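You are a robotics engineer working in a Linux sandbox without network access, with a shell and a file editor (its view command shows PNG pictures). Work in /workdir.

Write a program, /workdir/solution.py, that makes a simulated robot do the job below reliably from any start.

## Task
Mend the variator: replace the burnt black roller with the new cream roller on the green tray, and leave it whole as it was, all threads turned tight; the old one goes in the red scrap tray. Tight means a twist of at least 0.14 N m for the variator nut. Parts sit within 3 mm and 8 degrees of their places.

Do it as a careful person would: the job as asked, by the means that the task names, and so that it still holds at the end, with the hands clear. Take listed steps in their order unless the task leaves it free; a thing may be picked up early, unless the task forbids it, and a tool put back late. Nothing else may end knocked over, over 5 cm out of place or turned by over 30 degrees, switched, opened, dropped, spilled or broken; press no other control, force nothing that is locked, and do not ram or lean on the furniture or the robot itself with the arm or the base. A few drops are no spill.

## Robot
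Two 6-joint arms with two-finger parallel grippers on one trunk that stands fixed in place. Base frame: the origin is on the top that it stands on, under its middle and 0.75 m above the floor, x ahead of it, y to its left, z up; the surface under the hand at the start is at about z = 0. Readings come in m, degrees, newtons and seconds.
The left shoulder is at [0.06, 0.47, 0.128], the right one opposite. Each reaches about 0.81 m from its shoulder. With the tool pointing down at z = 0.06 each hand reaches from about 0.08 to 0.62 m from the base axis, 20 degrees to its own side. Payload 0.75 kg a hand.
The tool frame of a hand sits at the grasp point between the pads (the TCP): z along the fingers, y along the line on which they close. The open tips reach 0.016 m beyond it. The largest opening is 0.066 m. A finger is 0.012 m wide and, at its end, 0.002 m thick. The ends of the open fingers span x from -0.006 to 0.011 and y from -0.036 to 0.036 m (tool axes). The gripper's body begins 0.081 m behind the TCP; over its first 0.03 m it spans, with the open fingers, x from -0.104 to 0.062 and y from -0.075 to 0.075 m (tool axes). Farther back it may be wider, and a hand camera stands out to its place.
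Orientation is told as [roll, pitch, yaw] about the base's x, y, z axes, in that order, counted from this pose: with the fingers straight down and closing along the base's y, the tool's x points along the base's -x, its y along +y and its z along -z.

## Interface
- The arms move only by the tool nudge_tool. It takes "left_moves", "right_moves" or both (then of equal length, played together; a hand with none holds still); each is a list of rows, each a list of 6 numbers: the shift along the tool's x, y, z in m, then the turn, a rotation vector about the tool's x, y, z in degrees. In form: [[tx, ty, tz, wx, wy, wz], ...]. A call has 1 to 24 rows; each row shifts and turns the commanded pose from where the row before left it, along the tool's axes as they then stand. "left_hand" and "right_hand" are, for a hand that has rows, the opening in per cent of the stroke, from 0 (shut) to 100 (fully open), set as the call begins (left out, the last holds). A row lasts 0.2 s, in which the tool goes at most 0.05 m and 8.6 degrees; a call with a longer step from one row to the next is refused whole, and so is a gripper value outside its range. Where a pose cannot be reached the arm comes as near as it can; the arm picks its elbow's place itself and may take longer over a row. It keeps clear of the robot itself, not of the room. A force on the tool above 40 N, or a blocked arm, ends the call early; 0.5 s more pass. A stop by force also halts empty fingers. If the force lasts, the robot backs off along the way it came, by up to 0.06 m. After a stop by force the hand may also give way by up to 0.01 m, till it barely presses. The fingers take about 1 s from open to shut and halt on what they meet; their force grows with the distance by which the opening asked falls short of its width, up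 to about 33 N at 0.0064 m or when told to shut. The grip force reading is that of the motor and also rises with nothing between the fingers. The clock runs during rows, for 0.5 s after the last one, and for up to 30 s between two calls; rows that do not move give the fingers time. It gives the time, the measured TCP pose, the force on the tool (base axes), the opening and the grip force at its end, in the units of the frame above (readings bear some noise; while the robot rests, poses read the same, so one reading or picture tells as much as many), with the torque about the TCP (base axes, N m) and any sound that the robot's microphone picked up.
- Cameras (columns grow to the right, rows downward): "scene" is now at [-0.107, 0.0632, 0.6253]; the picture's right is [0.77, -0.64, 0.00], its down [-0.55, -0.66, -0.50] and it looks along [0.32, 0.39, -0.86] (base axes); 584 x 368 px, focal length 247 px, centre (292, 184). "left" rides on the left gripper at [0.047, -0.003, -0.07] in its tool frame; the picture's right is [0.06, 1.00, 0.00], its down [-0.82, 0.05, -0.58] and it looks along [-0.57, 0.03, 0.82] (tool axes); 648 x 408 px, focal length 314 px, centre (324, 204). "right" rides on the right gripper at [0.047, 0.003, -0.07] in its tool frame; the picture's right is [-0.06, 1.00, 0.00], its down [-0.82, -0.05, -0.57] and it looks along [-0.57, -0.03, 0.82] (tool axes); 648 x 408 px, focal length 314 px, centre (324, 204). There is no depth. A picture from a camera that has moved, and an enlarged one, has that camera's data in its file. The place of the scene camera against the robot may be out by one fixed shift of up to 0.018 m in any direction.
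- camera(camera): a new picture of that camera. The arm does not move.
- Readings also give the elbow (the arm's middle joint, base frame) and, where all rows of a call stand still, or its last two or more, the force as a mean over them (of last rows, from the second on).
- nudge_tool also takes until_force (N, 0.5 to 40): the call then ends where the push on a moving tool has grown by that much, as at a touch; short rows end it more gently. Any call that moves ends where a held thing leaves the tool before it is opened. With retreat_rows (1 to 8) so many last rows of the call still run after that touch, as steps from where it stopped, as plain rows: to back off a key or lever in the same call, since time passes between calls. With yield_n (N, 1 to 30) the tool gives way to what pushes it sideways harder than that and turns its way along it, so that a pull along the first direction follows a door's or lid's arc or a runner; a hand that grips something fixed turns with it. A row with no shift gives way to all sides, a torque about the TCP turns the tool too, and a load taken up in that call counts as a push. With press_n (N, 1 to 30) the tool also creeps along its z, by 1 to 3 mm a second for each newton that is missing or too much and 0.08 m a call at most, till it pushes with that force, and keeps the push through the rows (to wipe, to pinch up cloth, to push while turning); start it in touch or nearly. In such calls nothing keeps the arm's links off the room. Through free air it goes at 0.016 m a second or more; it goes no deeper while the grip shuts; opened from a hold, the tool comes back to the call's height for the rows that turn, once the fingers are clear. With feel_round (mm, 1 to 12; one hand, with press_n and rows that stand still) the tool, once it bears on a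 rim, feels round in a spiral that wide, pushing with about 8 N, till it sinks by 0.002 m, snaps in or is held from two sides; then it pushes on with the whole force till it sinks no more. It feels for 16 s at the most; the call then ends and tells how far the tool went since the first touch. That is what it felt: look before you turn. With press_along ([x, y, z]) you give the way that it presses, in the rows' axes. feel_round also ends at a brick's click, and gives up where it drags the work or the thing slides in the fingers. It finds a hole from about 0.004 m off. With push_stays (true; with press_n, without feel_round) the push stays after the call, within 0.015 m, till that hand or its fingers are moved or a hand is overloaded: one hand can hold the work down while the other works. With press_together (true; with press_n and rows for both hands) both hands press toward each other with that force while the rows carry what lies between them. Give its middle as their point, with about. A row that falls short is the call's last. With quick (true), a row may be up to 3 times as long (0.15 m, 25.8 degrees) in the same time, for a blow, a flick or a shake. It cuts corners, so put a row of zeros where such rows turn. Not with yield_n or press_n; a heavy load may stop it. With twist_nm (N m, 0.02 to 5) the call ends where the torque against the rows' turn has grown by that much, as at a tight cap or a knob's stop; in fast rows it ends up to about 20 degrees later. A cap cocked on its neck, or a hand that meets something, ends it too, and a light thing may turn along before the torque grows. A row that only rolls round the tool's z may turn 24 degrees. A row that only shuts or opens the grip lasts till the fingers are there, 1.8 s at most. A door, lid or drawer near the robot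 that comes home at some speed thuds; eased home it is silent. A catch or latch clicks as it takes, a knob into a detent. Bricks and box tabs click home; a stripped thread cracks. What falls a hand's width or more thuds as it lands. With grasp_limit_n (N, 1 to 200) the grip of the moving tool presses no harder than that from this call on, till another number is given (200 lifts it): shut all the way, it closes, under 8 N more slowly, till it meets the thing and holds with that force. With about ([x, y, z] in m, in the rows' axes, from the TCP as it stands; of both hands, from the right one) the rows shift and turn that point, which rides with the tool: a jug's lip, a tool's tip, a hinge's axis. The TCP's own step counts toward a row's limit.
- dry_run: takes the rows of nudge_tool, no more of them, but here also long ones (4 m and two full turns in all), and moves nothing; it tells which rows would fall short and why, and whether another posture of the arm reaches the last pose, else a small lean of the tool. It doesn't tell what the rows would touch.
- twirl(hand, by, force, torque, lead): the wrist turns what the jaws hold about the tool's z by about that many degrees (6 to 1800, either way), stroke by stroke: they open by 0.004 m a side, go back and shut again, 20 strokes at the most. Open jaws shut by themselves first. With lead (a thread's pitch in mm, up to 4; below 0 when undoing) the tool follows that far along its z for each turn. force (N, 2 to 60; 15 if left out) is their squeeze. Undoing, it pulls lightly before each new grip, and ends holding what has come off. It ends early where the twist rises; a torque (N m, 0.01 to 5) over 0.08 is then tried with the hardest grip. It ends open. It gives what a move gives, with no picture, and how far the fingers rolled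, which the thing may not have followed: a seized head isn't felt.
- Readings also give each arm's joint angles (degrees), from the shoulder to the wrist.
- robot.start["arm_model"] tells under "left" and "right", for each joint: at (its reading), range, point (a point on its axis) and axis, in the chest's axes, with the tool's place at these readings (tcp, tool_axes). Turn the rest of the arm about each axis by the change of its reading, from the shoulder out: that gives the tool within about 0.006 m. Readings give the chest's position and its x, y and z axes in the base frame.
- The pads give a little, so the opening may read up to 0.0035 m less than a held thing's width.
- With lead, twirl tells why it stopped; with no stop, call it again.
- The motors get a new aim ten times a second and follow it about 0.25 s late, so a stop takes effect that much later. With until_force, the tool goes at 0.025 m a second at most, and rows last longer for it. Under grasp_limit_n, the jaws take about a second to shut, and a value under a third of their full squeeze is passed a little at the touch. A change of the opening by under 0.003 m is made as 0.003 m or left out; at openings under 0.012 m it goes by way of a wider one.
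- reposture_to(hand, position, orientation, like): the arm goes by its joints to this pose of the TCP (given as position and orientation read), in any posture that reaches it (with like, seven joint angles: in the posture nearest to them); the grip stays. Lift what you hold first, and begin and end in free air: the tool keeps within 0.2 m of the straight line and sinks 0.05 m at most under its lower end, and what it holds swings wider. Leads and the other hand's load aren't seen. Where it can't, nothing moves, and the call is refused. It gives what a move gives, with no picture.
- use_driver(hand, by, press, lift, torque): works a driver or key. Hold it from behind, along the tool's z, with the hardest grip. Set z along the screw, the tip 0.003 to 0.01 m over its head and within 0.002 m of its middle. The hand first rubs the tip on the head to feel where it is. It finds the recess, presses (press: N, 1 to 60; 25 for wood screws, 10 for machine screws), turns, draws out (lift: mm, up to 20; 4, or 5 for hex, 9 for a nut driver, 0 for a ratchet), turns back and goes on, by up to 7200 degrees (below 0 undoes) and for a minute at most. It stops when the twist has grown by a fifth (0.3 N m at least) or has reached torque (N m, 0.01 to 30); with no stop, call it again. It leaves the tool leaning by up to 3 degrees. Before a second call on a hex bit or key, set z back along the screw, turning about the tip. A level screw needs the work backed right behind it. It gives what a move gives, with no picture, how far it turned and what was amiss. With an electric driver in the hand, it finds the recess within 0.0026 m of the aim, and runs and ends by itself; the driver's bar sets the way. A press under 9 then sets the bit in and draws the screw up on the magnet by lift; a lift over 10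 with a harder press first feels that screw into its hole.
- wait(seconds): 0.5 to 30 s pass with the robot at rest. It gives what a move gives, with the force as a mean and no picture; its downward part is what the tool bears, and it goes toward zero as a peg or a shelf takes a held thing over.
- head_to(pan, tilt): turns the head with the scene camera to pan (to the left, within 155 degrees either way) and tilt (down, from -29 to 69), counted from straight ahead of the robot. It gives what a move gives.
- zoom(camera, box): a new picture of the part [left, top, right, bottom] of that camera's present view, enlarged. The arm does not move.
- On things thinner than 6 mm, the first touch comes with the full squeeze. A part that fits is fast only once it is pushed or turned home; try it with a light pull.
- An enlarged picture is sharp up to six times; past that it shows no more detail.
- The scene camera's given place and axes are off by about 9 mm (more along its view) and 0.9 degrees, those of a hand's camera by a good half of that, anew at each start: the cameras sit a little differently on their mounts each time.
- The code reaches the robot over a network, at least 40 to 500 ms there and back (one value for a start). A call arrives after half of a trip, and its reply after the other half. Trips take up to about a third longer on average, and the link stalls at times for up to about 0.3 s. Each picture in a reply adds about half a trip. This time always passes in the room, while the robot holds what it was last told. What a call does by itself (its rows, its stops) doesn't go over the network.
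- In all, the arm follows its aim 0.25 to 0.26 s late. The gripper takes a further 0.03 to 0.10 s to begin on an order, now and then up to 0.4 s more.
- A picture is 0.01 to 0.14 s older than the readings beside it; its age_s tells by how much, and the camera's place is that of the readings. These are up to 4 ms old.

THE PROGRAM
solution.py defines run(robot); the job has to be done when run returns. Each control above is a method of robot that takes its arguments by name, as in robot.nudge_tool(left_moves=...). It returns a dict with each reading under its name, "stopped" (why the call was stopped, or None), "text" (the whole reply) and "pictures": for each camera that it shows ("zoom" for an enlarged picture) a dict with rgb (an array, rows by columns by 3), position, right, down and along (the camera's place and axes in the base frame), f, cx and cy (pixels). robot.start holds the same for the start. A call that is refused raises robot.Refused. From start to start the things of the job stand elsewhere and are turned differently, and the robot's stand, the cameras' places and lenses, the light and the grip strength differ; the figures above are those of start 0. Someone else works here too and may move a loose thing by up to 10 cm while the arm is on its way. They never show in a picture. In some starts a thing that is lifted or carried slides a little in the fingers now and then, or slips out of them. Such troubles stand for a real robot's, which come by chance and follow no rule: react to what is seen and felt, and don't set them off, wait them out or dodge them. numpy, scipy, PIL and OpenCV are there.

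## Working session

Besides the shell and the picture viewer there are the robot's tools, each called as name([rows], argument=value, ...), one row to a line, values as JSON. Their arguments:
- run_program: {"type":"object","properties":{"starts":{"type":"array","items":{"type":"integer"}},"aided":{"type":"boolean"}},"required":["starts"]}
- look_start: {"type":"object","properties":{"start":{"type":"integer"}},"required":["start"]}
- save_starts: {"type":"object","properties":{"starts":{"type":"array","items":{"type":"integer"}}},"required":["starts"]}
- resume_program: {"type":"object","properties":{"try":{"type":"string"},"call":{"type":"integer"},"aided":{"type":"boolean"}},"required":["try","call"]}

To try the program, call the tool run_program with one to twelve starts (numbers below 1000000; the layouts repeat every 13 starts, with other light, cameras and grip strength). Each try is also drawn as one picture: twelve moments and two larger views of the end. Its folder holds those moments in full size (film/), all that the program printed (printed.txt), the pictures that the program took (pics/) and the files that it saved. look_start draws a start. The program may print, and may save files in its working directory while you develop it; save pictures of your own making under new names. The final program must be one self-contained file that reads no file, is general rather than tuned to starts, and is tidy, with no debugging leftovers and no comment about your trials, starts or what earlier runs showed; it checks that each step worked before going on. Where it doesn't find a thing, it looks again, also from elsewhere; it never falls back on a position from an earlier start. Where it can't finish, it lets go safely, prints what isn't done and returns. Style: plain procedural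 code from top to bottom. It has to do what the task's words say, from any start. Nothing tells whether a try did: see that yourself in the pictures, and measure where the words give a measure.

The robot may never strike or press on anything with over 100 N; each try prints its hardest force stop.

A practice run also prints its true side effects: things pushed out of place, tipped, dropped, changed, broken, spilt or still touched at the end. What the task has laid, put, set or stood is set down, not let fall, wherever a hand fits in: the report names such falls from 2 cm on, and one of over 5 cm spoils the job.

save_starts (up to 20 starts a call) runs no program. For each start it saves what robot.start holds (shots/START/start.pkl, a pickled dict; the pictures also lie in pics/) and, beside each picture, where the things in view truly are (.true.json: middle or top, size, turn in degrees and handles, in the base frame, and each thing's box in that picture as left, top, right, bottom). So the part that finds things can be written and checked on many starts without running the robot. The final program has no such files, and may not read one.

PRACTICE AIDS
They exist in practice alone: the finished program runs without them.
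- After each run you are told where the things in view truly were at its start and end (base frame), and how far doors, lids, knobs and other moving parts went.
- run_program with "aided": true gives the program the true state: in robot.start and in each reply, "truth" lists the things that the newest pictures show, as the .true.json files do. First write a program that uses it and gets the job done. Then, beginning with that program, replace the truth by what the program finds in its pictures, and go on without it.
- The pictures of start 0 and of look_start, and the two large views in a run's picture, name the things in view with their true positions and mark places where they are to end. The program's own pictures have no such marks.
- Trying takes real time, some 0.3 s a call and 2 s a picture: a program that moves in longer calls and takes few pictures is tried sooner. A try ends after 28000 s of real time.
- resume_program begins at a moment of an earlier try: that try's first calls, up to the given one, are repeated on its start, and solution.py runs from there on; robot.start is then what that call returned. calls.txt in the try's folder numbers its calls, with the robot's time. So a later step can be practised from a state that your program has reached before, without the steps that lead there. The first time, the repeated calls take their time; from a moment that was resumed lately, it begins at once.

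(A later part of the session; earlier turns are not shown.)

```bash
cd /workdir && cat dev/f_job.py | head -420
```

```text
# ---------------------------------------------------------------- looking

def on_axis(z):
    return apply(S['variator'], z * UP)


def on_variator(p, margin=0.0):
    return np.linalg.norm(p[:2] - on_axis(0)[:2]) < 0.06 + margin


def skin_colours(pic, M, shape):
    return sample(pic['rgb'], pixels(pic, apply(inverse(camera_of(pic)) @ M, shape['skin']))).astype(float)


def has_colour(name, pic, M):
    """Tells the brass collar from other rings, and the two rollers from each other and from grey metal."""
    if name == 'collar':
        red, green, blue = skin_colours(pic, M, shape_of(name)).T
        return np.median((green - blue) / (red + 20)) > 0.2
    if kind(name) == 'roller':
        shades = skin_colours(pic, M, shape_of(name)).sum(1) / S['cream']
        return np.mean(shades > 0.65) > 0.4 if name == 'new roller' else np.mean(shades < 0.65) > 0.6
    return True


def sight(name, guess, reach, **spread):
    """A part's pose in the base frame from a new picture, how well it matches (0 to 1), and the picture."""
    pic = picture_of(name, guess, reach)
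    M, quality = fit(pic, name, guess, reach, **spread)
    M = camera_of(pic) @ M
    return upright(name, M), quality - 0.04 * max(lean_of(M) - max(3, shape_of(name).get('lean', 0)), 0), pic


def is_match(name, quality):
    return quality > (0.33 if 'tilt' in shape_of(name) else 0.4 if name == 'plate' else 0.5)


def see(name, guess, reach, **spread):
    M, quality, _ = sight(name, guess, reach, **spread)
    if not is_match(name, quality):
        lose(name, guess)
        raise Trouble(f'the {name} is not where it was')
    return M


def see_variator(reach=0.004, rise=0.002, lean=1.0, swing=6, least=0.55):
    """Measures anew where the variator stands and how the hand leans; returns the picture."""
    name = 'open' if 'plate' in S['off'] else 'closed'
    for spread in ((reach, rise, swing, lean), (max(reach, 0.015), max(rise, 0.004), 30, max(lean, 2.0))):
        pic = picture_of(name, S['variator'], spread[0])
        M, quality = fit(pic, name, S['variator'], *spread)
        if quality > least:
            level_by(pic, M)
            seen = camera_of(pic) @ M
            S['variator'] = standing(*apply(seen, 0.06 * UP)[:2], 0, yaw_of(seen))
            return pic
    raise Trouble('the variator is not where it was')


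def over_variator(yaw, opening, height=0.125):
    travel(on_axis(CLEAR), yaw, opening)
    move(on_axis(height))
    return see_variator(0.008)


def scene_picture():
    pic = dict(S['robot'].camera(camera='scene')['pictures']['scene'])
    keep(pic)  #D
    return pic


def survey():
    """Finds the variator and the trays roughly with the scene camera, turning the head if need be."""
    pan, tilt = S['head']
    for turn_head in (None, (pan - 15, tilt), (pan + 15, tilt - 8), (pan, tilt)):
        if turn_head:
            note(S['robot'].head_to(pan=turn_head[0], tilt=turn_head[1]))
        pic = scene_picture()
        camera = given_camera(pic)
        found = {colour: find_tray(pic, camera, colour, BENCH_MIDDLE, BENCH_REACH) for colour in ('green', 'red')}
        found['variator'] = find_stand(pic, camera, yaw_of(S['variator']))
        if all(M is not None for M in found.values()):
            S.update({name: pose(t=S['scene offset']) @ M for name, M in found.items()})
            return
    raise Trouble('the variator or a tray is not in sight')


def calibrate():
    """Measures the hand camera's place on the gripper, with the fingers at two openings."""
    for _ in range(3):
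        pics = [photo()]
        move(yaw=S['yaw'] + 24, opening=0.04, rest=2)
        pics.append(photo())
        mount, quality = fit_mount(pics)
        move(opening=STROKE, rest=3)
        say('MOUNT', mm(mount[:3, 3] - NOMINAL_MOUNT[:3, 3]), quality)  #D
        if quality > 0.6:
            S['mount'], S['calibrated'] = mount, True
            return
    raise Trouble('the fingers are not made out in the picture')


def get_bearings():
    """Finds the variator with both cameras, and the trays. A held part is put down on the way."""
    travel(*S['home'])
    survey()
    if S['held']:
        park()
    rough = on_axis(0)
    yaw = bearing(rough) - 90
    travel(rough - 0.056 * turn_z(yaw)[:, 0] + 0.19 * UP, yaw, STROKE)
    if not S['calibrated']:
        calibrate()
    see_variator(0.05, 0.008, 3.0, 30, 0.4)
    travel(on_axis(CLEAR))
    see_variator(0.012, 0.004, 2.0, 10)
    S['scene offset'] = S['scene offset'] + on_axis(0) - rough
    for colour in ('green', 'red'):
        S[colour] = pose(t=on_axis(0) - rough) @ S[colour]


def see_tray(colour):
    """Measures where a tray is, from right above it."""
    for _ in range(3):
        p = S[colour][:3, 3]
        travel(p + CLEAR * UP, roomy_yaw(p), None if S['held'] else 0.045)
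        pic = photo()
        tray = find_tray(pic, camera_of(pic), colour, p, 0.04)
        if tray is None:
            break
        S[colour] = tray
        if np.linalg.norm(tray[:3, 3] - p) < 0.025:
            return tray
    raise Trouble(f'the {colour} tray is not where it was')


def is_vacant(name, spots):
    """Whether places are clear of the things that a lost part could be mistaken for."""
    others = S['mistaken'] + [M[:2, 3] for other, M in S['loose'].items() if other != 'plate']
    if kind(name) == 'roller':
        others += [pocket(k)[:2, 3] for k in range(6) if k != S['pocket']]
    return (np.linalg.norm(spots[:, None, :2] - np.reshape(others, (-1, 2)), axis=2) > 0.013).all(1)


def resting_places(name, centre):
    """Rows of x, y, z and yaw at which a part may lie near a place: on the bench, the variator or its shaft."""
    shape, axis, step = shape_of(name), on_axis(0)[:2], 0.003 if name == 'plate' else 0.002
    count = np.clip(round(math.radians(shape['period']) * shape['radius'] / 0.003), 1, 30)
    yaws = np.arange(count) * shape['period'] / count
    spots = grid(centre[0] + span(0.13, step), centre[1] + span(0.13, step), [0])
    spots[np.linalg.norm(spots[:, :2] - axis, axis=1) < 0.058, 2] = 0.033 if 'plate' in S['off'] else 0.052
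    spots = spots[is_vacant(name, spots) & (np.linalg.norm(spots[:, :2] - axis, axis=1) > 0.009 + shape['radius'])]
    if name in SEAT and 'tilt' not in shape:
        spots = np.r_[spots, grid(*axis[:, None] + span(0.008, step), np.arange(SEAT[name], SHAFT_TOP, 0.002))]
    elif name == 'plate':
        perches = grid(span(0.06, step), span(0.06, step), np.arange(0.055, 0.105, 0.007) - shape['middle'])
        spots = np.r_[spots, perches[np.linalg.norm(perches[:, :2], axis=1) < 0.06] + (*axis, 0)]
    return np.c_[np.repeat(spots, count, 0), np.tile(yaws, len(spots))]


def likeliest_places(name, pic):
    """The few poses at which a part's outline best matches a picture."""
    shape, view, rows = shape_of(name), inverse(camera_of(pic)), resting_places(name, here())
    rows = rows[in_view(pic, pixels(pic, apply(view, rows[:, :3] + shape['middle'] * UP)))]
    outline = shape['outline'](np.array([0.0, 0.001, 0.2]))
    score = support(pic, view @ changes(rows), outline[::len(outline) // 50], 1.7 if name == 'plate' else 1.0, 0.6)
    for _ in range(3):
        best = rows[score.argmax()]
        say('  CANDIDATE', S['lies'][name], mm(best[:3]), '%.0f' % best[3], '%.2f' % score.max())  #D
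        yield standing(*best)
        score[np.linalg.norm(rows[:, :2] - best[:2], axis=1) < 0.012] = 0


def judge(name, guess, reach):
    """By how much a match for a lost part is better than it needs to be, and its pose."""
    M, quality, pic = sight(name, guess, reach, rise=0.008, lean=3.0, swing=15)
    likely = has_colour(name, pic, M) and is_vacant(name, M[None, :2, 3])[0]
    return quality * likely - shape_of(name).get('sure', 0.55), M


def rank(margin, M, way):
    """The empty pocket looks much like a roller, so a match there counts for little."""
    in_pocket = way == 'roller' and np.linalg.norm(M[:2, 3] - pocket(S['pocket'])[:2, 3]) < 0.012
    return min(margin, 0) if in_pocket else margin


def search_below(name):
    """Looks under and around the hand for a part, whichever way it lies, then checks the best matches from above."""
    pic, found = photo(), []
    for way in SHAPES:
        if way.startswith(kind(name)):
            S['lies'][name] = way
            found += [(*judge(name, guess, 0.005), way) for guess in likeliest_places(name, pic)]
    for margin, M, way in sorted(found, key=lambda match: -rank(*match))[:3]:
        say('MATCH', name, way, mm(M[:3, 3]), 'yaw %.0f margin %.2f' % (yaw_of(M), margin))  #D
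        if margin > -0.05:
            S['lies'][name] = way
            travel((*M[:2, 3], CLEAR + 0.01 + extra_height(name)), grip_yaw(name, M))
            margin, M = judge(name, M, 0.01)
            say('FOUND', name, way, mm(M[:3, 3]), 'yaw %.0f margin %.2f' % (yaw_of(M), margin)); parts()  #D
            if margin > 0:
                return M
    return None


def search(name):
    """Finds a lost part: from above the place where it was last known, then from all over the bench."""
    last = S['lost'][name][:2, 3]
    places = grid([0.05, 0.15, 0.25, 0.35], [0.13, 0.25, 0.37, 0.49])
    places = places[np.linalg.norm(places - SHOULDER, axis=1) > 0.17]
    places = [last, last, *places[np.argsort(np.linalg.norm(places - last, axis=1))]]
    for k, place in enumerate(places):
        travel((*place, 0.18), bearing(place) + (-90, 90)[k % 2], STROKE)
        M = search_below(name)
        if M is not None:
            S['turned'][name] = S['turned'].get(name, 0) + yaw_of(M) - yaw_of(S['lost'].pop(name))
            S['loose'][name] = M
            return
    raise Trouble(f'the {name} is nowhere to be seen')


# ---------------------------------------------------------------- handling parts

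def grip_place(name, foot, yaw, pitch=0):
    """Where the TCP has to be to grip a part."""
    tips = foot + shape_of(name)['tips'] * UP
    if on_variator(foot):
        tips[2] = max(tips[2], WALL_TOP + 0.0025)
    return tips - attitude(yaw, pitch) @ (shape_of(name)['ahead'], 0, TIP)


def grip(name, p):
    """Comes down to p and shuts the fingers on a part. A loose one that is missed has to be searched for."""
    down = descend(p) or here()[2] < p[2] + 0.0025
    if down and abs(shut() - shape_of(name)['width']) < 0.003:
        return
    if name in S['loose']:
        S['mistaken'] += [p[:2]] if S['width'] < 0.005 else []
        lose(name, S['loose'][name])
    raise Trouble(f'the fingers did not close on the {name}' if down else f'something is above the {name}')


def hold(name, M):
    S['held'], S['in hand'] = name, inverse(pose(attitude(hand_yaw(), S['pitch']), here())) @ M
    S['off'].add(name)
    S['loose'].pop(name, None)
    S['mistaken'] = []


def take(name, M, yaw, look_again, pitch=0, spare=0.012):
    """Goes to a part at M, measures it once more from close by, and grips it."""
    above = grip_place(name, M[:3, 3], yaw, pitch) + 0.018 * UP
    move(above, yaw, pitch, step=0.015, opening=shape_of(name)['width'] + spare)
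    M = look_again(M)
    grip(name, grip_place(name, M[:3, 3], yaw, pitch))
    hold(name, M)
    parts()  #D


def held_pose():
    return hand() @ S['in hand']


def look_in_hand():
    """Measures how the held part sits between the fingers."""
    name = S['held']
    for reach, swing, lean in ((0.003, 4.5, 3.0), (0.008, 12, 8.0)):
        pic = picture_of(name, held_pose(), reach + 0.002)
        M, quality = fit(pic, name, upright(name, held_pose()), reach, reach + 0.001, swing, lean)
        say('IN HAND', name, mm(S['in hand'][:3, 3]), '->', mm((S['mount'] @ M)[:3, 3]), 'lean %.1f' % lean_of(S['mount'] @ M))  #D
        parts()  #D
        if is_match(name, quality):
            S['in hand'] = S['mount'] @ M
            return
    raise Trouble(f'the {name} is not made out between the fingers')


def holding_at(foot):
    """Where the TCP has to be for the held part's foot to be at a place."""
    return foot - attitude(S['yaw'], S['pitch']) @ S['in hand'][:3, 3]


def lift(height):
    """Draws the held part straight up until its foot is at that height."""
    name, start = S['held'], here()[2]
    while not go_up(height - held_pose()[2, 3]):
        if here()[2] < start + GIVE:
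            lose(name, held_pose())
            release()
            raise Trouble(f'the {name} is stuck')
        start = here()[2]
    if S['pitch']:
        move(pitch=0)
    else:
        look_in_hand()


def insert(aim, height, mouth, seat, yaw):
    """Fits the held part into a place until its foot is down at the seat's height.

    It is measured with its foot at height; aim() then gives the place, which it first meets at the mouth's height."""
    name, place = S['held'], aim(False)
    for _ in range(4):
        move(holding_at(place + height * UP), yaw, step=0.01)
        look_in_hand()
        if lean_of(S['in hand']) > 5:
            raise Trouble(f'the {name} is tilted in the fingers')
        place = aim(True)
        if descend(holding_at(place + (mouth + 0.002) * UP)) and not touch_down(0.006, 0.001):
            if descend(here() - (held_pose()[2, 3] - seat - 0.002) * UP, steer=False):
                touch_down(0.008)
        say('FOOT', name, mm(held_pose()[:3, 3] - place - seat * UP)); parts()  #D
        for _ in range(2):
            if seat + 0.002 < held_pose()[2, 3] < mouth + 0.004:
                feel_in()
                say('FELT', mm(held_pose()[:3, 3] - place - seat * UP)); parts()  #D
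        if abs(held_pose()[2, 3] - seat) < 0.0025:
            return
        if not go_up(height + 0.008 - held_pose()[2, 3]):
            break
    raise Trouble(f'the {name} does not go down to its seat')


def set_down(spot):
    """Stands the held part on a level place and backs off."""
    name = S['held']
    carry(spot, roomy_yaw(spot))
    move(holding_at(spot + 0.025 * UP))
    if descend(holding_at(spot + 0.003 * UP)) and not touch_down(0.02):
        raise Trouble(f'nothing was felt under the {name}')
    if held_pose()[2, 3] > spot[2] + 0.012:
        S['taken'].append(spot[:2])
        raise Trouble(f'something is in the way of the {name}')
    M = S['loose'][name] = standing(*held_pose()[:2, 3], spot[2], yaw_of(held_pose()))
    release()
    move(S['goal'] + 0.04 * UP, step=0.015)
    S['loose'][name] = see(name, M, 0.01, rise=0.004)
    parts()  #D


def free_spot(name, near):
    """A bare place on the bench."""
    size = 0.056 if name == 'plate' else 0.02
    spots = grid(np.arange(0.02 + size, BACK - 0.11, 0.01), np.arange(0.12 + size, 0.53 - size, 0.01))
    things = [(SHOULDER, 0.195 - size), (S['variator'][:2, 3], 0.08 if name == 'plate' else 0.105)]
    things += [(S[tray][:2, 3], 0.075) for tray in ('green', 'red')] + [(p, 0.06) for p in S['taken']]
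    things += [(M[:2, 3], 0.08 if other == 'plate' else 0.045) for other, M in S['loose'].items()]
    room = np.min([np.linalg.norm(spots - centre, axis=1) - radius - size for centre, radius in things], 0)
    cost = np.linalg.norm(spots - near, axis=1) + 20 * np.maximum(-room, 0)
    return np.array([*spots[cost.argmin()], 0.0])


def park():
    """Puts the held part down beside the variator."""
    if 'tilt' in shape_of(S['held']):
        tip_over()
    else:
        set_down(free_spot(S['held'], on_axis(0)[:2]))


def roomiest_yaw(p, side=1):
    """The yaw at p that turns the gripper's bulky side (1) or its camera (-1) away from all tall things."""
    yaws, box = bearing(p) + span(135, 45), side * grid([0.06, 0.14], [-0.075, 0.075], [0])
    corners = np.array([p + box @ turn_z(yaw).T for yaw in yaws])[..., :2]
    things = [(SHOULDER, 0.1), (on_axis(0)[:2], 0.06), (np.zeros(2), 0.03)]
    room = [np.linalg.norm(corners - centre, axis=2) - radius for centre, radius in things] + [BACK - corners[..., 0]]
    return yaws[np.min(room, (0, 2)).argmax()]


def yaw_on_variator(p):
    """The yaw at which the fingers keep farthest from the shaft and from the rollers in the pockets."""
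    yaws = bearing(p) + span(90, 10)
    fingers = np.array([p + grid([-0.004, 0.004], [-0.016, 0.016], [0]) @ turn_z(yaw).T for yaw in yaws])[..., :2]
    things = [(on_axis(0)[:2], 0.022)]
    if 'plate' in S['off']:
        things += [(pocket(k)[:2, 3], 0.01) for k in range(6) if k != S['pocket']]
    room = [np.linalg.norm(fingers - centre, axis=2) - radius for centre, radius in things]
    return yaws[np.min(room, (0, 2)).argmax()]


def grip_yaw(name, M):
    """The hand's yaw for gripping a loose part."""
    shape, p = shape_of(name), M[:3, 3]
    yaw = roomiest_yaw(p) if 'tilt' in shape else roomy_yaw(p)
    if on_variator(p) and not on_variator(p, -0.045):
        yaw = yaw_on_variator(p)
    if shape['period'] > 60:
        return np.clip(wrist_yaw(p, yaw_of(M), shape['period'], yaw), bearing(p) - 165, bearing(p) + 165)
    return wrist_yaw(p, yaw_of(M) + 90, 60, yaw) if shape is SHAPES['nut'] else yaw


def pull_clear(name):
    """Draws a small part that lies right beside the variator away from it, with the fingers along the rim."""
    M = S['loose'][name]
    away = turn_z(math.degrees(math.atan2(*(M[:3, 3] - on_axis(0))[1::-1])))
    travel((*M[:2, 3], 0.075), wrist_yaw(M[:3, 3], yaw_of(away), 180, bearing(M[:3, 3])), 0.036)
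    M = see(name, M, 0.01, rise=0.006)
    lose(name, M)
    descend(M[:3, 3] + 0.002 * away[:, 0] + (TIP + 0.005) * UP)
    if here()[2] < M[2, 3] + TIP + 0.011 and shut() > 0.005:
        move(S['goal'] + 0.05 * away[:, 0], step=0.005, until_force=15)
        lose(name, standing(*here()[:2], 0, yaw_of(M)))
    release()
    go_up(0.07)
    search(name)


def pick_up(name, pitch=0):
    M, shape = S['loose'][name], shape_of(name)
    over = on_variator(M[:3, 3])
    travel((*M[:2, 3], (0.125 if over else 0.075) + extra_height(name)), grip_yaw(name, M), shape['width'] + 0.012)
    M = see(name, M, 0.01, rise=0.006)
    pitch, spare = (0, 0.006) if over and name != 'plate' else (pitch, 0.012)
    if pitch:
        move(grip_place(name, M[:3, 3], S['yaw'], pitch) + 0.05 * UP, pitch=pitch)
        M = see(name, M, 0.015, rise=0.01, swing=10)
    take(name, M, grip_yaw(name, M), lambda M: see(name, M, 0.004, rise=0.003, swing=5), pitch, spare)
    lift(SHAFT_TOP + 0.008 if on_variator(M[:3, 3], -0.04) else M[2, 3] + 0.025)
```

```bash
cd /workdir && sed -n '420,900p' dev/f_job.py; cat dev/h_run.py dev/i_final.py; cat dev/t24.py dev/z_dev.py dev/x10.py
```

```text
def tip_over():
    """Puts a part that had fallen over down with the hand leaning, so that it comes to lie another way."""
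    name, shape = S['held'], shape_of(S['held'])
    spot = free_spot(name, FRONT)
    carry(spot, roomiest_yaw(spot, -1) if name == 'plate' else 0)
    S['taken'].append(spot[:2])
    move(pitch=-shape['tilt'])
    if descend(spot + 0.04 * UP) and not touch_down(0.035):
        raise Trouble(f'nothing was felt under the {name}')
    S['taken'].pop()
    parts()  #D
    lose(name, held_pose())
    release()
    go_up(0.04)
    move(pitch=0)
    search(name)


def fetch(name):
    """Picks up a loose part. One that has fallen over is set right first."""
    for _ in range(6):
        if 'tilt' not in shape_of(name):
            return pick_up(name)
        pick_up(name, shape_of(name).get('pitch', 0))
        tip_over()
    raise Trouble(f'the {name} does not stay the right way up')


# ---------------------------------------------------------------- the nut

def miss_nut(why):
    S['off'].add('nut')
    lose('nut', seat_of('nut'))
    raise Trouble(why)


def see_nut(pic, foot, spread):
    """The height and yaw of the nut on the shaft; its foot is within spread of a height."""
    V, outline = inverse(camera_of(pic)) @ S['variator'], nut_top()
    rows = grid(span(0.0008, 0.0004), span(0.0008, 0.0004), foot + span(spread, 0.0005), span(30, 3))
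    M, quality = refine([(pic, outline)], best_pose(pic, V, outline[::2], rows, 2.0),
                        [0.002, 0.002, 0.003, 0.1, 0.1, 3], (4, 3, 2, 2), 0.013 * UP)
    # The line of sight to the nut's top meets the shaft's axis at the true height.
    (farther, top), aside = np.linalg.lstsq(np.c_[apply(M, 0.013 * UP), -V[:3, 2]], V[:3, 3], rcond=None)[:2]
    say('NUT', mm((inverse(V) @ M)[:3, 3]), mm(top - 0.013), 'size %.3f' % (farther * np.median(S['nut sizes'])), 'aside', mm(aside ** 0.5), 'yaw %.1f' % yaw_of(camera_of(pic) @ M), 'q %.2f' % quality); parts('nut', 'pulley')  #D
    if quality < 0.5 or aside > 0.0015 ** 2 or abs(farther - 1) > 0.04:
        miss_nut('the nut is not seen on the shaft')
    S['nut sizes'].append(farther * np.median(S['nut sizes']))
    return top - 0.013, yaw_of(camera_of(pic) @ M)


def grip_nut(foot, end, spread):
    """Grips the nut on the shaft with the wrist near one end of its travel; returns the nut's height."""
    start = bearing(on_axis(0)) + end
    if abs(S['yaw'] - start) > 35:
        roll(S['yaw'] + 60 * round((start - S['yaw']) / 60))
    foot, yaw = see_nut(see_variator(), foot, spread)
    yaw = wrist_yaw(on_axis(0), yaw + 90, 60, start)
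    p = grip_place('nut', on_axis(foot), yaw)
    move((*S['goal'][:2], min(S['goal'][2], p[2] + 0.01)), yaw)
    grip('nut', p)
    return foot


def turn_nut(by, spin=22.0, **options):
    """Turns the gripped nut, counterclockwise if positive, and follows it down; returns how far it went."""
    yaw, lower = S['yaw'], S['goal'] + PITCH * min(by, 0) / 360 * UP
    if spin > 8:
        if by < 0:
            move(lower)
        roll(yaw + by, spin, **options)
    else:
        move(lower, yaw + by, spin=spin, **options)
    if S['width'] < SHAPES['nut']['width'] - 0.006:
        miss_nut('the nut slipped out of the fingers')
    return S['yaw'] - yaw


def stroke_room(sign):
    return sign * 168 - (S['yaw'] - bearing(here()))


def let_go_of_nut():
    S['held'] = None
    move(opening=0.036, rest=2)
    move(S['goal'] + 0.022 * UP)


def unscrew_nut():
    """Ends with the nut in the hand, above the shaft."""
    over_variator(bearing(on_axis(0)) - 135, 0.036)
    foot, spread = 0.079, 0.008
    for stroke in range(16):
        foot, spread = grip_nut(foot, -135, spread), 0.002
        turned = turn_nut(48, 4.0) if foot < SEAT['nut'] + 0.001 else 0
        turned += turn_nut(stroke_room(1))
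        foot = min(foot + PITCH * turned / 360, NUT_FREE + 0.0012)
        say('TURNED', turned, mm(foot))  #D
        if foot > NUT_FREE or stroke > 8:
            start = here()[2]
            hold('nut', standing(*on_axis(foot), S['yaw'] + 90))
            go_up(0.012, 10)
            if here()[2] > start + GIVE:
                lift(SHAFT_TOP + 0.012)
                return
            S['off'].remove('nut')
        let_go_of_nut()
    raise Trouble('the nut does not come off')


def shaft(measure):
    if measure:
        see_variator()
    return on_axis(0)


def start_nut():
    """Sets the held nut on the shaft and gives it the first turn."""
    carry(on_axis(0), bearing(on_axis(0)) + 160)
    insert(shaft, SHAFT_TOP + 0.014, SHAFT_TOP, NUT_FREE, S['yaw'])
    S['held'] = None
    S['off'].remove('nut')
    turn_nut(stroke_room(-1), 8.0, twist_nm=0.15)
    let_go_of_nut()


def twist():
    return S['reply']['left_wrist_torque'][2]


def tighten_nut():
    foot, spread = 0.079, 0.008
    for _ in range(16):
        foot, spread = grip_nut(foot, 135, spread), 0.002
        if foot > SEAT['nut'] + 0.002:
            foot += PITCH / 360 * turn_nut(stroke_room(-1), twist_nm=0.12)
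        else:
            turn_nut(stroke_room(-1), 6.0, twist_nm=0.08)
            while stroke_room(-1) < -6 and twist() < TIGHT:
                turn_nut(-6, 3.0)
        tight = twist() >= TIGHT
        let_go_of_nut()
        if tight:
            if abs(see_nut(see_variator(), foot, 0.003)[0] - SEAT['nut']) > 0.002:
                raise Trouble('the nut binds before it is down')
            return
    raise Trouble('the nut does not get tight')


def put_on_nut():
    if 'nut' in S['off']:
        fetch('nut')
        start_nut()
    else:
        over_variator(bearing(on_axis(0)) + 135, 0.036)
    tighten_nut()


# ---------------------------------------------------------------- collar and plate

def seat_of(name):
    return S['variator'] @ pose(t=SEAT[name] * UP)


def see_seat(name):
    see_variator()
    return seat_of(name)


def take_off(name):
    if name in S['off']:
        return
    if name == 'nut':
        unscrew_nut()
    else:
        over_variator(bearing(on_axis(0)), SHAPES[name]['width'] + 0.012)
        take(name, seat_of(name), S['yaw'], lambda _: see_seat(name))
        lift(SHAFT_TOP + 0.008)
    park()


def put_on(name):
    """The plate hides the variator while it is carried, so that is measured before."""
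    if name not in S['off']:
        return
    if name == 'plate':
        over_variator(bearing(on_axis(0)), 0.04)
    fetch(name)
    yaw = bearing(on_axis(0))
    if name == 'plate':
        former = yaw_of(S['variator']) + 60 * round(S['turned'].get(name, 0) / 60)
        yaw = wrist_yaw(on_axis(0), former - yaw_of(pose(POINT_DOWN) @ S['in hand']))
    carry(on_axis(0), yaw)
    insert(lambda measure: shaft(measure and name == 'collar'), SHAFT_TOP + 0.012, SHOULDER_TOP, SEAT[name], yaw)
    release()
    S['loose'][name] = standing(*on_axis(SEAT[name]), yaw_of(held_pose()))
    go_up(0.125 - here()[2])
    S['loose'][name] = see(name, S['loose'][name], 0.004, rise=0.004, swing=15)
    miss = inverse(seat_of(name)) @ S['loose'][name]
    say('SEATED', name, mm(miss[:3, 3]), yaw_of(miss))  #D
    if np.linalg.norm(miss[:3, 3]) > 0.004 or name == 'plate' and abs(wrap(yaw_of(miss), 60)) > 5:
        fetch(name)
        raise Trouble(f'the {name} did not sit right')
    S['off'].remove(name)
    del S['loose'][name]
    parts()  #D


# ---------------------------------------------------------------- the rollers

def pocket(k):
    return S['variator'] @ pose(turn_z(60 * k)) @ pose(t=(POCKET_RING, 0, POCKET_FLOOR))


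def pocket_yaw():
    """The hand's yaw at the pocket: the camera on the outer side, unless the wrist cannot turn so far."""
    M = pocket(S['pocket'])
    yaw = wrist_yaw(M[:3, 3], yaw_of(M) + 180)
    return yaw if abs(yaw - bearing(M[:3, 3])) < 168 else wrist_yaw(M[:3, 3], yaw_of(M))


def see_pocket(measure=True):
    if measure:
        see_variator()
    return pocket(S['pocket'])


def roller_shades():
    over_variator(bearing(on_axis(0)), STROKE, CLEAR)
    pic = photo()
    shades = np.array([np.median(skin_colours(pic, pocket(k), SHAPES['roller']).sum(1)) for k in range(6)])
    say('SHADES', shades.astype(int))  #D
    return shades


def take_old_roller():
    shades = roller_shades()
    if shades.min() > 0.7 * np.sort(shades)[1]:
        raise Trouble('no roller looks burnt')
    S['pocket'], S['cream'] = int(shades.argmin()), np.median(shades)
    travel((*pocket(S['pocket'])[:2, 3], CLEAR), pocket_yaw(), 0.027)
    take('old roller', see_pocket(), pocket_yaw(), lambda _: see_pocket())
    lift(0.06)


def in_red_tray(M, margin=0.0):
    return np.abs(apply(inverse(S['red']), M[:3, 3])[:2]).max() < 0.034 + margin


def scrap_old_roller():
    """Also serves as the check that the roller lies in the tray."""
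    see_tray('red')
    if 'old roller' not in S['off']:
        take_old_roller()
    else:
        if in_red_tray(S['loose']['old roller'], 0.01):
            S['loose']['old roller'] = see('old roller', S['loose']['old roller'], 0.012, rise=0.004)
            if in_red_tray(S['loose']['old roller']):
                return
        pick_up('old roller')
    p = S['red'][:3, 3]
    carry(p, roomy_yaw(p))
    pic = photo()
    _, colours, seen = from_above(pic, camera_of(pic), p, 0.034, 0.002)
    if is_tray(colours, 'red')[seen].mean() < 0.78:
        p = see_tray('red')[:3, 3]
    set_down(p)


def fit_new_roller():
    if 'new roller' not in S['loose']:
        tray = see_tray('green')
        S['loose']['new roller'] = see('new roller', tray, 0.02, rise=0.004, swing=90)
    fetch('new roller')
    carry(pocket(S['pocket'])[:3, 3], pocket_yaw())
    see_variator(0.008)
    insert(lambda measure: see_pocket(measure)[:3, 3] * (1, 1, 0), 0.056, WALL_TOP, POCKET_FLOOR, pocket_yaw())
    release(0.008)
    S['loose']['new roller'] = pocket(S['pocket'])
    go_up(0.03)
    M = S['loose']['new roller'] = see('new roller', see_pocket(), 0.004, rise=0.004, swing=6)
    say('SEATED roller', mm(M[:3, 3] - pocket(S['pocket'])[:3, 3]))  #D
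    if np.linalg.norm(M[:3, 3] - pocket(S['pocket'])[:3, 3]) > 0.006:
        raise Trouble('the new roller does not lie in its pocket')
    del S['loose']['new roller']
    parts()  #D

# ---------------------------------------------------------------- the job

def begin(robot):
    S.clear()
    S.update({
        'robot': robot, 'head': robot.start['head pan, tilt'],
        'error': np.eye(3), 'rise': 0.0,               # from the hand's read lean and height to the true ones
        'mount': NOMINAL_MOUNT, 'calibrated': False,   # the hand camera in the tool frame
        'scene offset': np.zeros(3),                   # from where the scene camera sees things to where they are
        'sinking': False,                              # whether the joints' play is taken up downward
        'variator': pose(), 'pocket': None,            # the pocket is that of the burnt roller
        'nut sizes': [0.987],                          # how large the nut appears, against its model
        'held': None, 'off': set(),                    # the part in the hand; the parts taken off the variator
        'loose': {}, 'lost': {},                       # poses of parts that lie about; last poses of missing ones
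        'lies': {}, 'turned': {},                      # the shape that a fallen part shows; how far it has turned
        'taken': [], 'mistaken': [],                   # places found occupied; places where the fingers met nothing
    })
    pic = note(robot.start)['pictures']['left']
    S['lens'] = dict(f=pic['f'], cx=pic['cx'], cy=pic['cy'], size=pic['rgb'].shape[1::-1])
    S.update(aim=S['read'], goal=here(), yaw=hand_yaw(), pitch=0.0, home=(here(), hand_yaw()))


def back_off():
    travel(*S['home'])


def draw_back():
    if not S['held'] and S['width'] < 0.05:
        release(0.008)
    if here()[2] < CLEAR:
        go_up(CLEAR - here()[2])
    if S['pitch']:
        move(pitch=0)


def recover():
    """After a trouble: empties the hand, finds what is lost or has moved, and clears strays off the variator.

    A nut that is found on the shaft may have caught the thread, so it counts as being on."""
    draw_back()
    if not S['lost']:
        get_bearings()
    for name in list(S['lost']):
        search(name)
        p = S['loose'][name][:3, 3]
        if name == 'nut' and on_variator(p, -0.045) and p[2] < SHAFT_TOP - 0.002:
            S['off'].remove(name)
            del S['loose'][name]
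        elif name != 'plate' and on_variator(p, 0.04) and not on_variator(p):
            pull_clear(name)
    for name, M in list(S['loose'].items()):
        if name in SEAT and (on_variator(M[:3, 3], shape_of(name)['radius']) or 'tilt' in shape_of(name)):
            fetch(name)
            park()


def attempt(what, step):
    for tried in range(7):
        try:
            if tried:
                recover()
            command_afresh()
            step()
            return True
        except (Trouble, ValueError, S['robot'].Refused) as trouble:
            print(f'Could not {what} yet: {trouble}')
            say('TROUBLE', what, trouble); parts(); scene_picture(); photo(); mark(f'{what}!{tried}')  #D
    return False


def give_up():
    """Leaves nothing in the hand, and the hand clear."""
    for step in (draw_back, lambda: S['held'] and set_down(free_spot(S['held'], here()[:2])), draw_back, back_off):
        try:
            step()
        except (Trouble, ValueError, S['robot'].Refused) as trouble:
            print(f'While stopping: {trouble}')


STEPS = [
    ('find the variator', get_bearings),
    ('take off the nut', lambda: take_off('nut')),
    ('take off the collar', lambda: take_off('collar')),
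    ('take off the ramp plate', lambda: take_off('plate')),
    ('put the burnt roller in the scrap tray', scrap_old_roller),
    ('fit the new roller', fit_new_roller),
    ('put on the ramp plate', lambda: put_on('plate')),
    ('put on the collar', lambda: put_on('collar')),
    ('screw on the nut', put_on_nut),
    ('check the scrap tray', scrap_old_roller),
    ('back off', back_off),
]

def run(robot):
    begin(robot)
    for k, (what, step) in enumerate(STEPS):
        if not attempt(what, step):
            give_up()
            print('Not done: ' + '; '.join(what for what, _ in STEPS[k:]))
            return
    print('The variator is mended and the burnt roller lies in the scrap tray.')
# offline: the first wide pictures of a search -> candidates -> fit in the same wide picture
exec(open('/workdir/dev/ld.py').read()); exec(open('/workdir/dev/f_job.py').read())
def parts(*a): pass
for arg in sys.argv[1:]:
    run,mk,name,n=arg.split(':'); n=int(n)
    call,st=pickle.load(open(f'/workdir/runs/{run}/marks.pkl','rb'))[mk]
    K=[p for p in kept(run) if p['call']>call and 'read' in p and abs(p['f']-st['lens']['f'])<1e-6]
    for pic in K[:n]:
        S.clear(); S.update(st); use(pic); S['read']=pic['read']; t0=time.time(); out=[]
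        key={'plate':'ramp plate','nut':'variator nut','collar':'spacer collar'}[name]
        for way in SHAPES:
            if way.startswith(kind(name)):
                S['lies'][name]=way
                for k,g in enumerate(likeliest_places(name,pic)):
                    M,q=fit(pic,name,g,0.005,0.008,15,3.0); W=camera_of(pic)@M
                    out.append((q-0.04*max(lean_of(W)-max(3,shape_of(name).get('lean',0)),0),way,k,mm(apply(W,shape_of(name)['middle']*UP)),round(yaw_of(W)),round(lean_of(W),1)))
        print(run,pic['index'],'hand',mm(here()),'%.0fs'%(time.time()-t0),[(mm(t['centre']),t['tilt']) for t in tr(pic,key)])
        for o in sorted(out,reverse=True)[:3]: print('    %.2f'%o[0],*o[1:])
def run(robot):
    robot = Counted(robot)
    try:
        name = restore(robot)
        if not name:
            begin(robot)
        else:
            command_afresh()
            if '!' in name:
                name = name.split('!')[0]
                S['first'] = True
        names = [n for n, _ in STEPS]
        for what, step in STEPS[names.index(name) if name else 0:]:
            mark(what)
            if not attempt(what, lambda: (S.pop('first', 0) and (recover(), command_afresh()), step())):
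                print('GAVE UP'); say('GAVE UP'); give_up(); break
        else:
            print('DONE')
    except Exception:
        say(traceback.format_exc()); print('FAILED', traceback.format_exc()[-300:])
    finally:
        dump(); pickle.dump(FITS, open('fits.pkl', 'wb'))
# drops held parts on purpose (development only)
import random, hashlib
DROP = dict(rng=None, since=None, done=set(), at=None)
CHANCE = dict({'nut': 0.25, 'collar': 0.25, 'plate': 0.45, 'old roller': 0.25, 'new roller': 0.3})
_play = play
def play(poses, **options):
    if not S['held']:
        return _play(poses, **options)
    if DROP['rng'] is None:
        DROP['rng'] = random.Random(int(S['variator'][0, 3] * 1e9) + SALT)
    rng, name = DROP['rng'], S['held']
    key = (name, list(MARKS)[-1].split('!')[0])
    if name and key not in DROP['done'] and 'left_hand' not in options:
        if DROP['since'] != key:
            DROP['since'] = key
            DROP['at'] = S['reply']['clock'] + (rng.uniform(1.0, 14) if rng.random() < CHANCE[name] else 1e9)
        rows = (DROP['at'] - S['reply']['clock']) / 0.2
        if rows < len(poses) + 3:
            DROP['done'].add(key)
            k = int(np.clip(rows - 2, 0, len(poses) - 1))
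            if k and not _play(poses[:k], **options):
                return False
            say('DROP', name, mm(held_pose()[:3, 3]), 'axis', mm(on_axis(0)))
            ok = _play(poses[k:], left_hand=100 * (S['width'] + 0.006) / STROKE, **options)
            _play([S['aim']] * 4, left_hand=0)
            parts()
            return ok
    return _play(poses, **options)
SALT = 0
```

```bash
cd /workdir && ls runs | tail -30; dev/L 059_start129 200 | tail -60
```

```text
052_start88
053_start88
054_start90
055_start93
056_start112
056_start113
056_start114
056_start115
056_start116
056_start117
056_start118
056_start119
056_start120
056_start121
056_start122
056_start123
057_start118
058_start112
059_start124
059_start125
059_start126
059_start127
059_start128
059_start129
059_start130
059_start131
059_start132
059_start133
059_start134
059_start135
PIC 1204 #1566
FIT nut [168.2,127.7,-0.7] off [-0.3,-1.2,-0.7] y33.7 l0.7 q 0.22
CANDIDATE nut [156.5,96.9,0.0] 0 0.19
PIC 1205 #1567
FIT nut [156.3,97.2,0.3] off [-0.2,0.3,0.3] y-0.2 l0.9 q 0.13
CANDIDATE nut upside down [170.5,128.9,0.0] 0 0.19
PIC 1206 #1568
FIT nut [167.8,128.2,-8.6] off [-2.7,-0.7,-8.6] y0.0 l0.3 q 0.25
CANDIDATE nut upside down [146.5,116.9,0.0] 0 0.19
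PIC 1207 #1569
FIT nut [149.9,116.5,-4.3] off [3.4,-0.4,-4.3] y-0.0 l0.6 q 0.15
CANDIDATE nut upside down [154.5,90.9,0.0] 0 0.17
PIC 1208 #1570
FIT nut [159.0,90.4,-8.8] off [4.5,-0.5,-8.8] y-0.0 l0.5 q 0.14
CANDIDATE nut on its side [138.5,110.9,0.0] 96 0.28
PIC 1209 #1571
FIT nut [141.4,110.7,2.4] off [2.9,-0.2,2.4] y91.0 l0.5 q 0.36
CANDIDATE nut on its side [150.5,110.9,0.0] 108 0.26
PIC 1210 #1572
FIT nut [148.8,109.5,-7.5] off [-1.7,-1.4,-7.5] y92.6 l2.6 q 0.40
CANDIDATE nut on its side [172.5,154.9,0.0] 120 0.24
PIC 1211 #1573
FIT nut [175.5,158.8,5.7] off [3.0,3.9,5.7] y118.9 l2.4 q 0.53
CANDIDATE nut on a corner [148.5,112.9,0.0] 96 0.27
PIC 1212 #1574
FIT nut [147.1,109.1,-8.2] off [-1.4,-3.8,-8.2] y91.7 l2.2 q 0.40
CANDIDATE nut on a corner [56.5,106.9,0.0] 96 0.26
PIC 1213 #1575
FIT nut [54.1,104.7,-10.2] off [-2.4,-2.2,-10.2] y91.9 l2.5 q 0.40
CANDIDATE nut on a corner [136.5,108.9,0.0] 96 0.25
PIC 1214 #1576
FIT nut [131.4,109.6,-6.8] off [-5.1,0.7,-6.8] y86.3 l0.9 q 0.25
MATCH nut nut on its side [175.3,159.3,5.7] y119 margin 0.10
#1577 t=1831.3 at [48.8,131.0,172.1] sl [1.2,-1.0,7.9] y-226.7/0.7 l1.3 F [-0.2,-2.1,0.2] Tz -0.01 w 0.0656 0.0
#1578 t=1832.8 at [173.9,161.6,142.5] sl [1.4,-2.3,2.5] y-234.6/0.3 l0.3 F [0.7,-0.6,1.4] Tz -0.04 w 0.0656 0.0
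PIC 1215 #1579
FIT nut [183.4,152.2,11.9] off [8.0,-7.1,6.2] y115.0 l0.7 q 0.11
FOUND nut nut on its side [183.5,152.1,11.9] y115 margin -0.32
TRUTH pulley [208.0,314.0,45.0] -40.0 0; cream roller [219.0,117.0,14.0] -151.0 90; ramp plate [208.0,314.0,57.0] -40.0 0; spacer collar [207.0,314.0,69.0] -39.0 0;
MATCH nut nut on a corner [54.1,105.2,-10.2] y92 margin -0.03
#1580 t=1835.0 at [52.9,109.5,138.5] sl [1.2,-4.3,6.5] y-255.9/0.7 l1.0 F [0.1,4.1,-0.3] Tz -0.03 w 0.0656 0.1
PIC 1216 #1581
FIT nut [54.7,105.9,-6.5] off [0.6,0.7,3.7] y91.8 l5.0 q 0.23
FOUND nut nut on a corner [54.7,104.8,-6.6] y92 margin -0.28
TRUTH pulley [208.0,314.0,45.0] -40.0 0; cream roller [219.0,117.0,14.0] -151.0 90; ramp plate [208.0,314.0,57.0] -40.0 0; spacer collar [207.0,314.0,69.0] -39.0 0;
MATCH nut nut on a corner [147.1,109.6,-8.2] y92 margin -0.03
#1582 t=1839.2 at [52.2,107.4,139.3] sl [1.9,-2.2,5.7] y44.1/-0.2 l0.7 F [0.0,0.2,-0.4] Tz 0.03 w 0.0656 0.1
#1583 t=1841.0 at [144.4,114.6,140.3] sl [2.7,-5.0,4.7] y88.6/0.0 l0.9 F [-0.4,4.0,-1.0] Tz 0.01 w 0.0656 0.1
PIC 1217 #1584
FIT nut [156.6,106.9,-17.3] off [9.6,-2.8,-9.1] y92.4 l2.2 q 0.22
FOUND nut nut on a corner [156.7,106.4,-17.3] y92 margin -0.21
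TRUTH pulley [208.0,314.0,45.0] -40.0 0; cream roller [219.0,117.0,14.0] -151.0 90; ramp plate [208.0,314.0,57.0] -40.0 0; spacer collar [207.0,314.0,69.0] -39.0 0;
TROUBLE take off the nut the nut is nowhere to be seen
TRUTH pulley [208.0,314.0,45.0] -40.0 0; cream roller [219.0,117.0,14.0] -151.0 90; ramp plate [208.0,314.0,57.0] -40.0 0; spacer collar [207.0,314.0,69.0] -39.0 0;
PIC 1218 #1585
PIC 1219 #1586
MARK take off the nut!6 1586
GAVE UP
#1587 t=1843.7 at [144.9,112.8,138.7] sl [2.2,-3.2,6.3] y-30.8/0.4 l1.0 F [-1.0,1.8,-0.1] Tz -0.03 w 0.0656 0.1
#1588 t=1846.9 at [335.2,394.9,269.8] sl [3.5,-3.0,5.8] y-0.0/0.6 l0.9 F [-1.8,0.8,-3.2] Tz 0.01 w 0.0656 0.1
```

```bash
cd /workdir && dev/L 059_start129 260 | grep -n -m3 TROUBLE; dev/L 059_start129 260 | awk '/TROUBLE/{c++} c==0' | tail -30;  dev/L 059_start129 260 | awk '/TROUBLE/{c++} c==1' | head -60; ls runs/059_start129/pics | head -60 | tr '\n' ' '
```

```text
149:TROUBLE take off the nut the nut slipped out of the fingers
852:TROUBLE take off the nut the nut is nowhere to be seen
1526:TROUBLE take off the nut the nut is nowhere to be seen
#83 t=113.8 at [199.9,305.4,114.6] sl [0.3,-0.5,-0.3] y-182.0/0.5 l0.4 F [0.5,0.2,1.6] Tz 0.02 w 0.0358 0.0
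#84 t=114.9 at [199.6,306.1,109.1] sl [0.9,-0.7,-0.0] y-182.0/0.2 l0.2 F [0.8,-0.1,1.5] Tz -0.02 w 0.0358 0.0
#85 t=115.7 at [200.5,306.3,105.8] sl [0.5,-0.8,0.9] y-182.0/0.1 l0.2 F [0.6,0.7,1.9] Tz 0.0 w 0.0358 0.1
#86 t=116.4 at [200.4,306.7,104.3] sl [0.5,-1.3,0.8] y-182.0/0.1 l0.4 F [0.5,-0.2,1.4] Tz -0.02 w 0.0358 0.0
#87 t=118.4 at [200.3,306.2,103.7] sl [0.6,-0.8,1.4] y-182.0/0.1 l0.1 F [0.5,-1.5,5.5] Tz -0.04 w 0.0211 33.1
#88 t=122.0 at [200.6,306.3,104.8] sl [0.3,-0.9,0.3] y118.6/-0.5 l0.1 F [-2.5,3.2,9.2] Tz -0.01 w 0.0211 32.9
TURNED 300.6282973025881 84.1
#89 t=123.5 at [200.6,306.5,104.1] sl [0.3,-1.1,1.0] y118.6/0.0 l0.2 F [-0.7,0.4,1.0] Tz 0.02 w 0.0358 0.0
#90 t=124.3 at [198.6,308.5,118.7] sl [2.3,-3.1,8.4] y118.6/0.2 l1.3 F [0.8,0.2,-2.0] Tz 0.0 w 0.0358 0.1
#91 t=127.8 at [198.5,308.9,121.0] sl [2.4,-3.5,6.1] y-181.4/0.6 l1.3 F [0.6,-0.2,-1.2] Tz -0.02 w 0.0358 0.1
PIC 13 #92
FIT closed [200.3,306.1,0.2] off [-0.0,-0.1,0.2] y22.4 l0.0 q 0.87
NUT [-0.0,0.1,84.1] 84.1 size 0.983 aside [0.1] y28.3 q 0.84
TRUTH pulley [208.0,314.0,45.0] -40.0 0; nut [208.0,314.0,91.0] -94.0 0;
#93 t=129.0 at [200.4,306.8,116.1] sl [0.5,-1.4,-0.4] y-181.7/0.2 l0.1 F [0.1,0.3,1.5] Tz 0.0 w 0.0358 0.0
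#94 t=130.0 at [201.2,306.5,111.0] sl [-0.3,-1.5,-0.5] y-181.7/0.1 l0.2 F [-0.1,-0.4,1.8] Tz 0.02 w 0.0358 0.1
#95 t=130.8 at [200.9,306.3,108.4] sl [-0.6,-1.6,-0.5] y-181.7/0.2 l0.2 F [0.0,-0.2,1.8] Tz 0.0 w 0.0358 0.0
#96 t=131.6 at [199.6,306.3,106.3] sl [0.4,-1.7,-0.4] y-181.7/0.0 l0.2 F [0.7,-0.1,2.8] Tz 0.02 w 0.0358 0.0
#97 t=133.6 at [199.5,306.1,105.0] sl [0.5,-1.5,0.9] y-181.7/-0.1 l0.4 F [-0.2,1.9,5.4] Tz 0.03 w 0.0211 33.7
#98 t=137.2 at [200.4,306.6,105.2] sl [-0.4,-2.0,0.7] y118.4/-0.3 l0.4 F [-1.1,3.0,10.1] Tz -0.01 w 0.0211 33.0
TURNED 300.1209734347536 85.4
#99 t=138.6 at [197.7,308.7,115.4] sl [2.3,-4.1,7.8] y118.4/0.1 l1.6 F [1.5,0.3,-2.5] Tz 0.02 w 0.0211 33.2
#100 t=139.3 at [198.0,308.3,119.1] sl [2.0,-3.7,7.7] y118.4/0.1 l1.6 F [1.0,-0.5,-2.4] Tz 0.0 w 0.0211 33.3
PIC 14 #101
FIT nut [198.0,307.7,99.0] off [0.2,-0.3,-0.3] y-151.0 l2.1 q 0.69
IN HAND nut [0.4,0.3,19.8] -> [1.4,0.2,20.3] l1.1
TRUTH pulley [208.0,314.0,45.0] -40.0 0; cream roller [219.0,117.0,14.0] -151.0 90; ramp plate [208.0,314.0,57.0] -40.0 0; spacer collar [208.0,314.0,69.0] -40.0 0; nut [205.0,316.0,105.0] -154.0 1;
#102 t=141.7 at [220.4,337.0,105.7] sl [-20.4,-32.4,21.1] y118.4/-40.1 l0.2 F [0.5,0.7,1.4] Tz 0.01 w 0.0 26.1 stopped in row 7 (left hand): the held thing left the tool; the commanded pose is now the measured one
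AFRESH
#103 t=142.5 at [220.0,337.7,104.3] sl [0.4,-0.7,1.4] y78.3/0.0 l0.3 F [1.6,-1.3,1.3] Tz 0.01 w 0.0 25.3
TROUBLE take off the nut the nut slipped out of the fingers
TRUTH pulley [208.0,314.0,45.0] -40.0 0; cream roller [219.0,117.0,14.0] -151.0 90; ramp plate [208.0,314.0,57.0] -40.0 0; spacer collar [207.0,314.0,69.0] -39.0 0; nut [219.0,339.0,64.0] 170.0 28;
PIC 15 #104
PIC 16 #105
MARK take off the nut!0 105
#106 t=144.3 at [219.4,338.2,103.9] sl [1.0,-1.2,1.8] y78.3/-0.0 l0.5 F [0.2,-0.5,0.6] Tz -0.02 w 0.008 0.0
#107 t=146.5 at [217.8,338.8,133.7] sl [2.6,-1.8,7.3] y78.3/-0.1 l1.3 F [0.9,-0.2,-1.9] Tz 0.02 w 0.008 0.0
#108 t=149.1 at [217.8,338.8,135.8] sl [2.6,-1.8,5.2] y-99.7/0.6 l1.2 F [-0.8,0.7,-0.3] Tz -0.03 w 0.008 0.0
#109 t=150.5 at [217.1,337.8,173.4] sl [2.3,-1.4,6.6] y-130.0/0.5 l1.3 F [1.2,-0.2,-1.5] Tz 0.02 w 0.0656 0.1
PIC 17 #110
CANDIDATE nut [213.1,331.8,52.0] 50 0.62
PIC 18 #111
FIT nut [214.1,333.5,57.9] off [1.0,1.7,5.9] y51.7 l2.8 q 0.59
CANDIDATE nut [206.4,312.1,77.5] 30 0.52
PIC 19 #112
FIT nut [205.7,310.5,75.0] off [-0.7,-1.6,-2.5] y27.9 l1.8 q 0.39
CANDIDATE nut [101.1,315.8,0.0] 40 0.27
PIC 20 #113
FIT nut [105.8,317.5,8.1] off [4.7,1.7,8.1] y31.2 l0.7 q 0.22
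CANDIDATE nut upside down [213.1,331.8,52.0] 0 0.53
PIC 21 #114
FIT nut [213.2,329.0,53.3] off [0.1,-2.8,1.3] y-0.0 l3.2 q 0.37
CANDIDATE nut upside down [165.1,255.8,0.0] 0 0.23
PIC 22 #115
FIT nut [162.9,251.1,-8.3] off [-2.2,-4.7,-8.3] y-0.0 l1.9 q 0.11
CANDIDATE nut upside down [99.1,315.8,0.0] 0 0.21
PIC 23 #116
FIT nut [99.3,315.2,0.4] off [0.2,-0.6,0.4] y0.0 l0.7 q 0.16
CANDIDATE nut on its side [213.1,327.8,52.0] 276 0.30
PIC 24 #117
FIT nut [211.1,324.7,41.8] off [-2.0,-3.1,-10.2] y-90.9 l0.5 q 0.28
CANDIDATE nut on its side [105.1,311.8,0.0] 84 0.27
PIC 25 #118
FIT nut [102.3,309.4,2.7] off [-2.8,-2.4,2.7] y91.7 l3.0 q 0.41
CANDIDATE nut on its side [147.1,327.8,52.0] 96 0.25
PIC 26 #119
FIT nut [142.9,327.5,61.3] off [-4.2,-0.3,9.3] y91.7 l2.9 q 0.45
CANDIDATE nut on a corner [211.1,329.8,52.0] 180 0.23
PIC 27 #120
FIT nut [211.0,329.8,50.2] off [-0.1,0.0,-1.8] y-171.0 l0.9 q 0.22
CANDIDATE nut on a corner [273.1,313.8,0.0] 96 0.22
PIC 28 #121
FIT nut [271.7,314.2,-3.9] off [-1.4,0.4,-3.9] y98.3 l1.8 q 0.18
CANDIDATE nut on a corner [93.1,315.8,0.0] 204 0.22
PIC 29 #122
FIT nut [90.0,315.2,-5.5] off [-3.1,-0.6,-5.5] y-166.9 l1.1 q 0.18
MATCH nut nut [214.4,333.7,57.9] y52 margin 0.04
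#123 t=167.3 at [213.1,333.9,144.8] sl [1.3,-0.2,0.2] y-98.3/-0.4 l0.4 F [0.5,0.0,1.7] Tz -0.02 w 0.0656 0.1
PIC 30 #124
FIT nut [214.6,333.6,58.2] off [0.2,-0.1,0.3] y53.3 l2.9 q 0.53
FOUND nut nut [214.4,333.9,58.2] y53 margin -0.02
TRUTH pulley [208.0,314.0,45.0] -40.0 0; cream roller [219.0,117.0,14.0] -151.0 90; ramp plate [208.0,314.0,57.0] -40.0 0; spacer collar [207.0,314.0,69.0] -39.0 0; nut [219.0,339.0,64.0] 170.0 28;
MATCH nut nut on its side [142.7,328.2,61.3] y92 margin 0.02
#125 t=170.6 at [213.4,333.7,143.0] sl [1.0,0.0,2.0] y80.0/-0.3 l0.4 F [1.0,-1.1,1.2] Tz 0.02 w 0.0656 0.0
#126 t=171.8 at [144.0,326.8,144.7] sl [-1.3,1.4,0.3] y91.7/-0.2 l0.3 F [1.6,-2.2,0.4] Tz 0.02 w 0.0656 0.0
PIC 31 #127
FIT nut [133.4,326.3,63.1] off [-9.3,-1.9,1.9] y76.1 l0.6 q 0.08
FOUND nut nut on its side [133.5,326.4,63.1] y76 margin -0.35
TRUTH pulley [208.0,314.0,45.0] -40.0 0; cream roller [219.0,117.0,14.0] -151.0 90; ramp plate [208.0,314.0,57.0] -40.0 0; spacer collar [207.0,314.0,69.0] -39.0 0; nut [219.0,339.0,64.0] 170.0 28;
MATCH nut nut on its side [102.2,310.1,2.7] y92 margin -0.02
000_left.json 000_left.png 000_right.json 000_right.png 000_scene.json 000_scene.png 003_scene.json 003_scene.png 006_left.json 006_left.png 009_left.json 009_left.png 011_zoom.json 011_zoom.png 014_zoom.json 014_zoom.png 019_zoom.json 019_zoom.png 020_zoom.json 020_zoom.png 035_zoom.json 035_zoom.png 048_zoom.json 048_zoom.png 060_zoom.json 060_zoom.png 074_zoom.json 074_zoom.png 088_zoom.json 088_zoom.png 1000_zoom.json 1000_zoom.png 1001_zoom.json 1001_zoom.png 1002_zoom.json 1002_zoom.png 1003_zoom.json 1003_zoom.png 1004_zoom.json 1004_zoom.png 1005_zoom.json 1005_zoom.png 1008_zoom.json 1008_zoom.png 100_zoom.json 100_zoom.png 1011_zoom.json 1011_zoom.png 1013_left.json 1013_left.png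 1014_zoom.json 1014_zoom.png 1015_zoom.json 1015_zoom.png 1016_zoom.json 1016_zoom.png 1017_zoom.json 1017_zoom.png 1018_zoom.json 1018_zoom.png 
```

```bash
cd /workdir && ls runs/059_start129/pics | grep -E '^(09|1[0-2])[0-9]_.*png' | tr '\n' ' '; python - <<'E'
from PIL import Image
import glob
fs=sorted(glob.glob('/workdir/runs/059_start129/pics/1[0-2][0-9]_*.png'))
print(fs[:30])
E
```

```text
100_zoom.png 112_zoom.png 123_zoom.png 126_scene.png 127_left.png ['/workdir/runs/059_start129/pics/100_zoom.png', '/workdir/runs/059_start129/pics/112_zoom.png', '/workdir/runs/059_start129/pics/123_zoom.png', '/workdir/runs/059_start129/pics/126_scene.png', '/workdir/runs/059_start129/pics/127_left.png']
```

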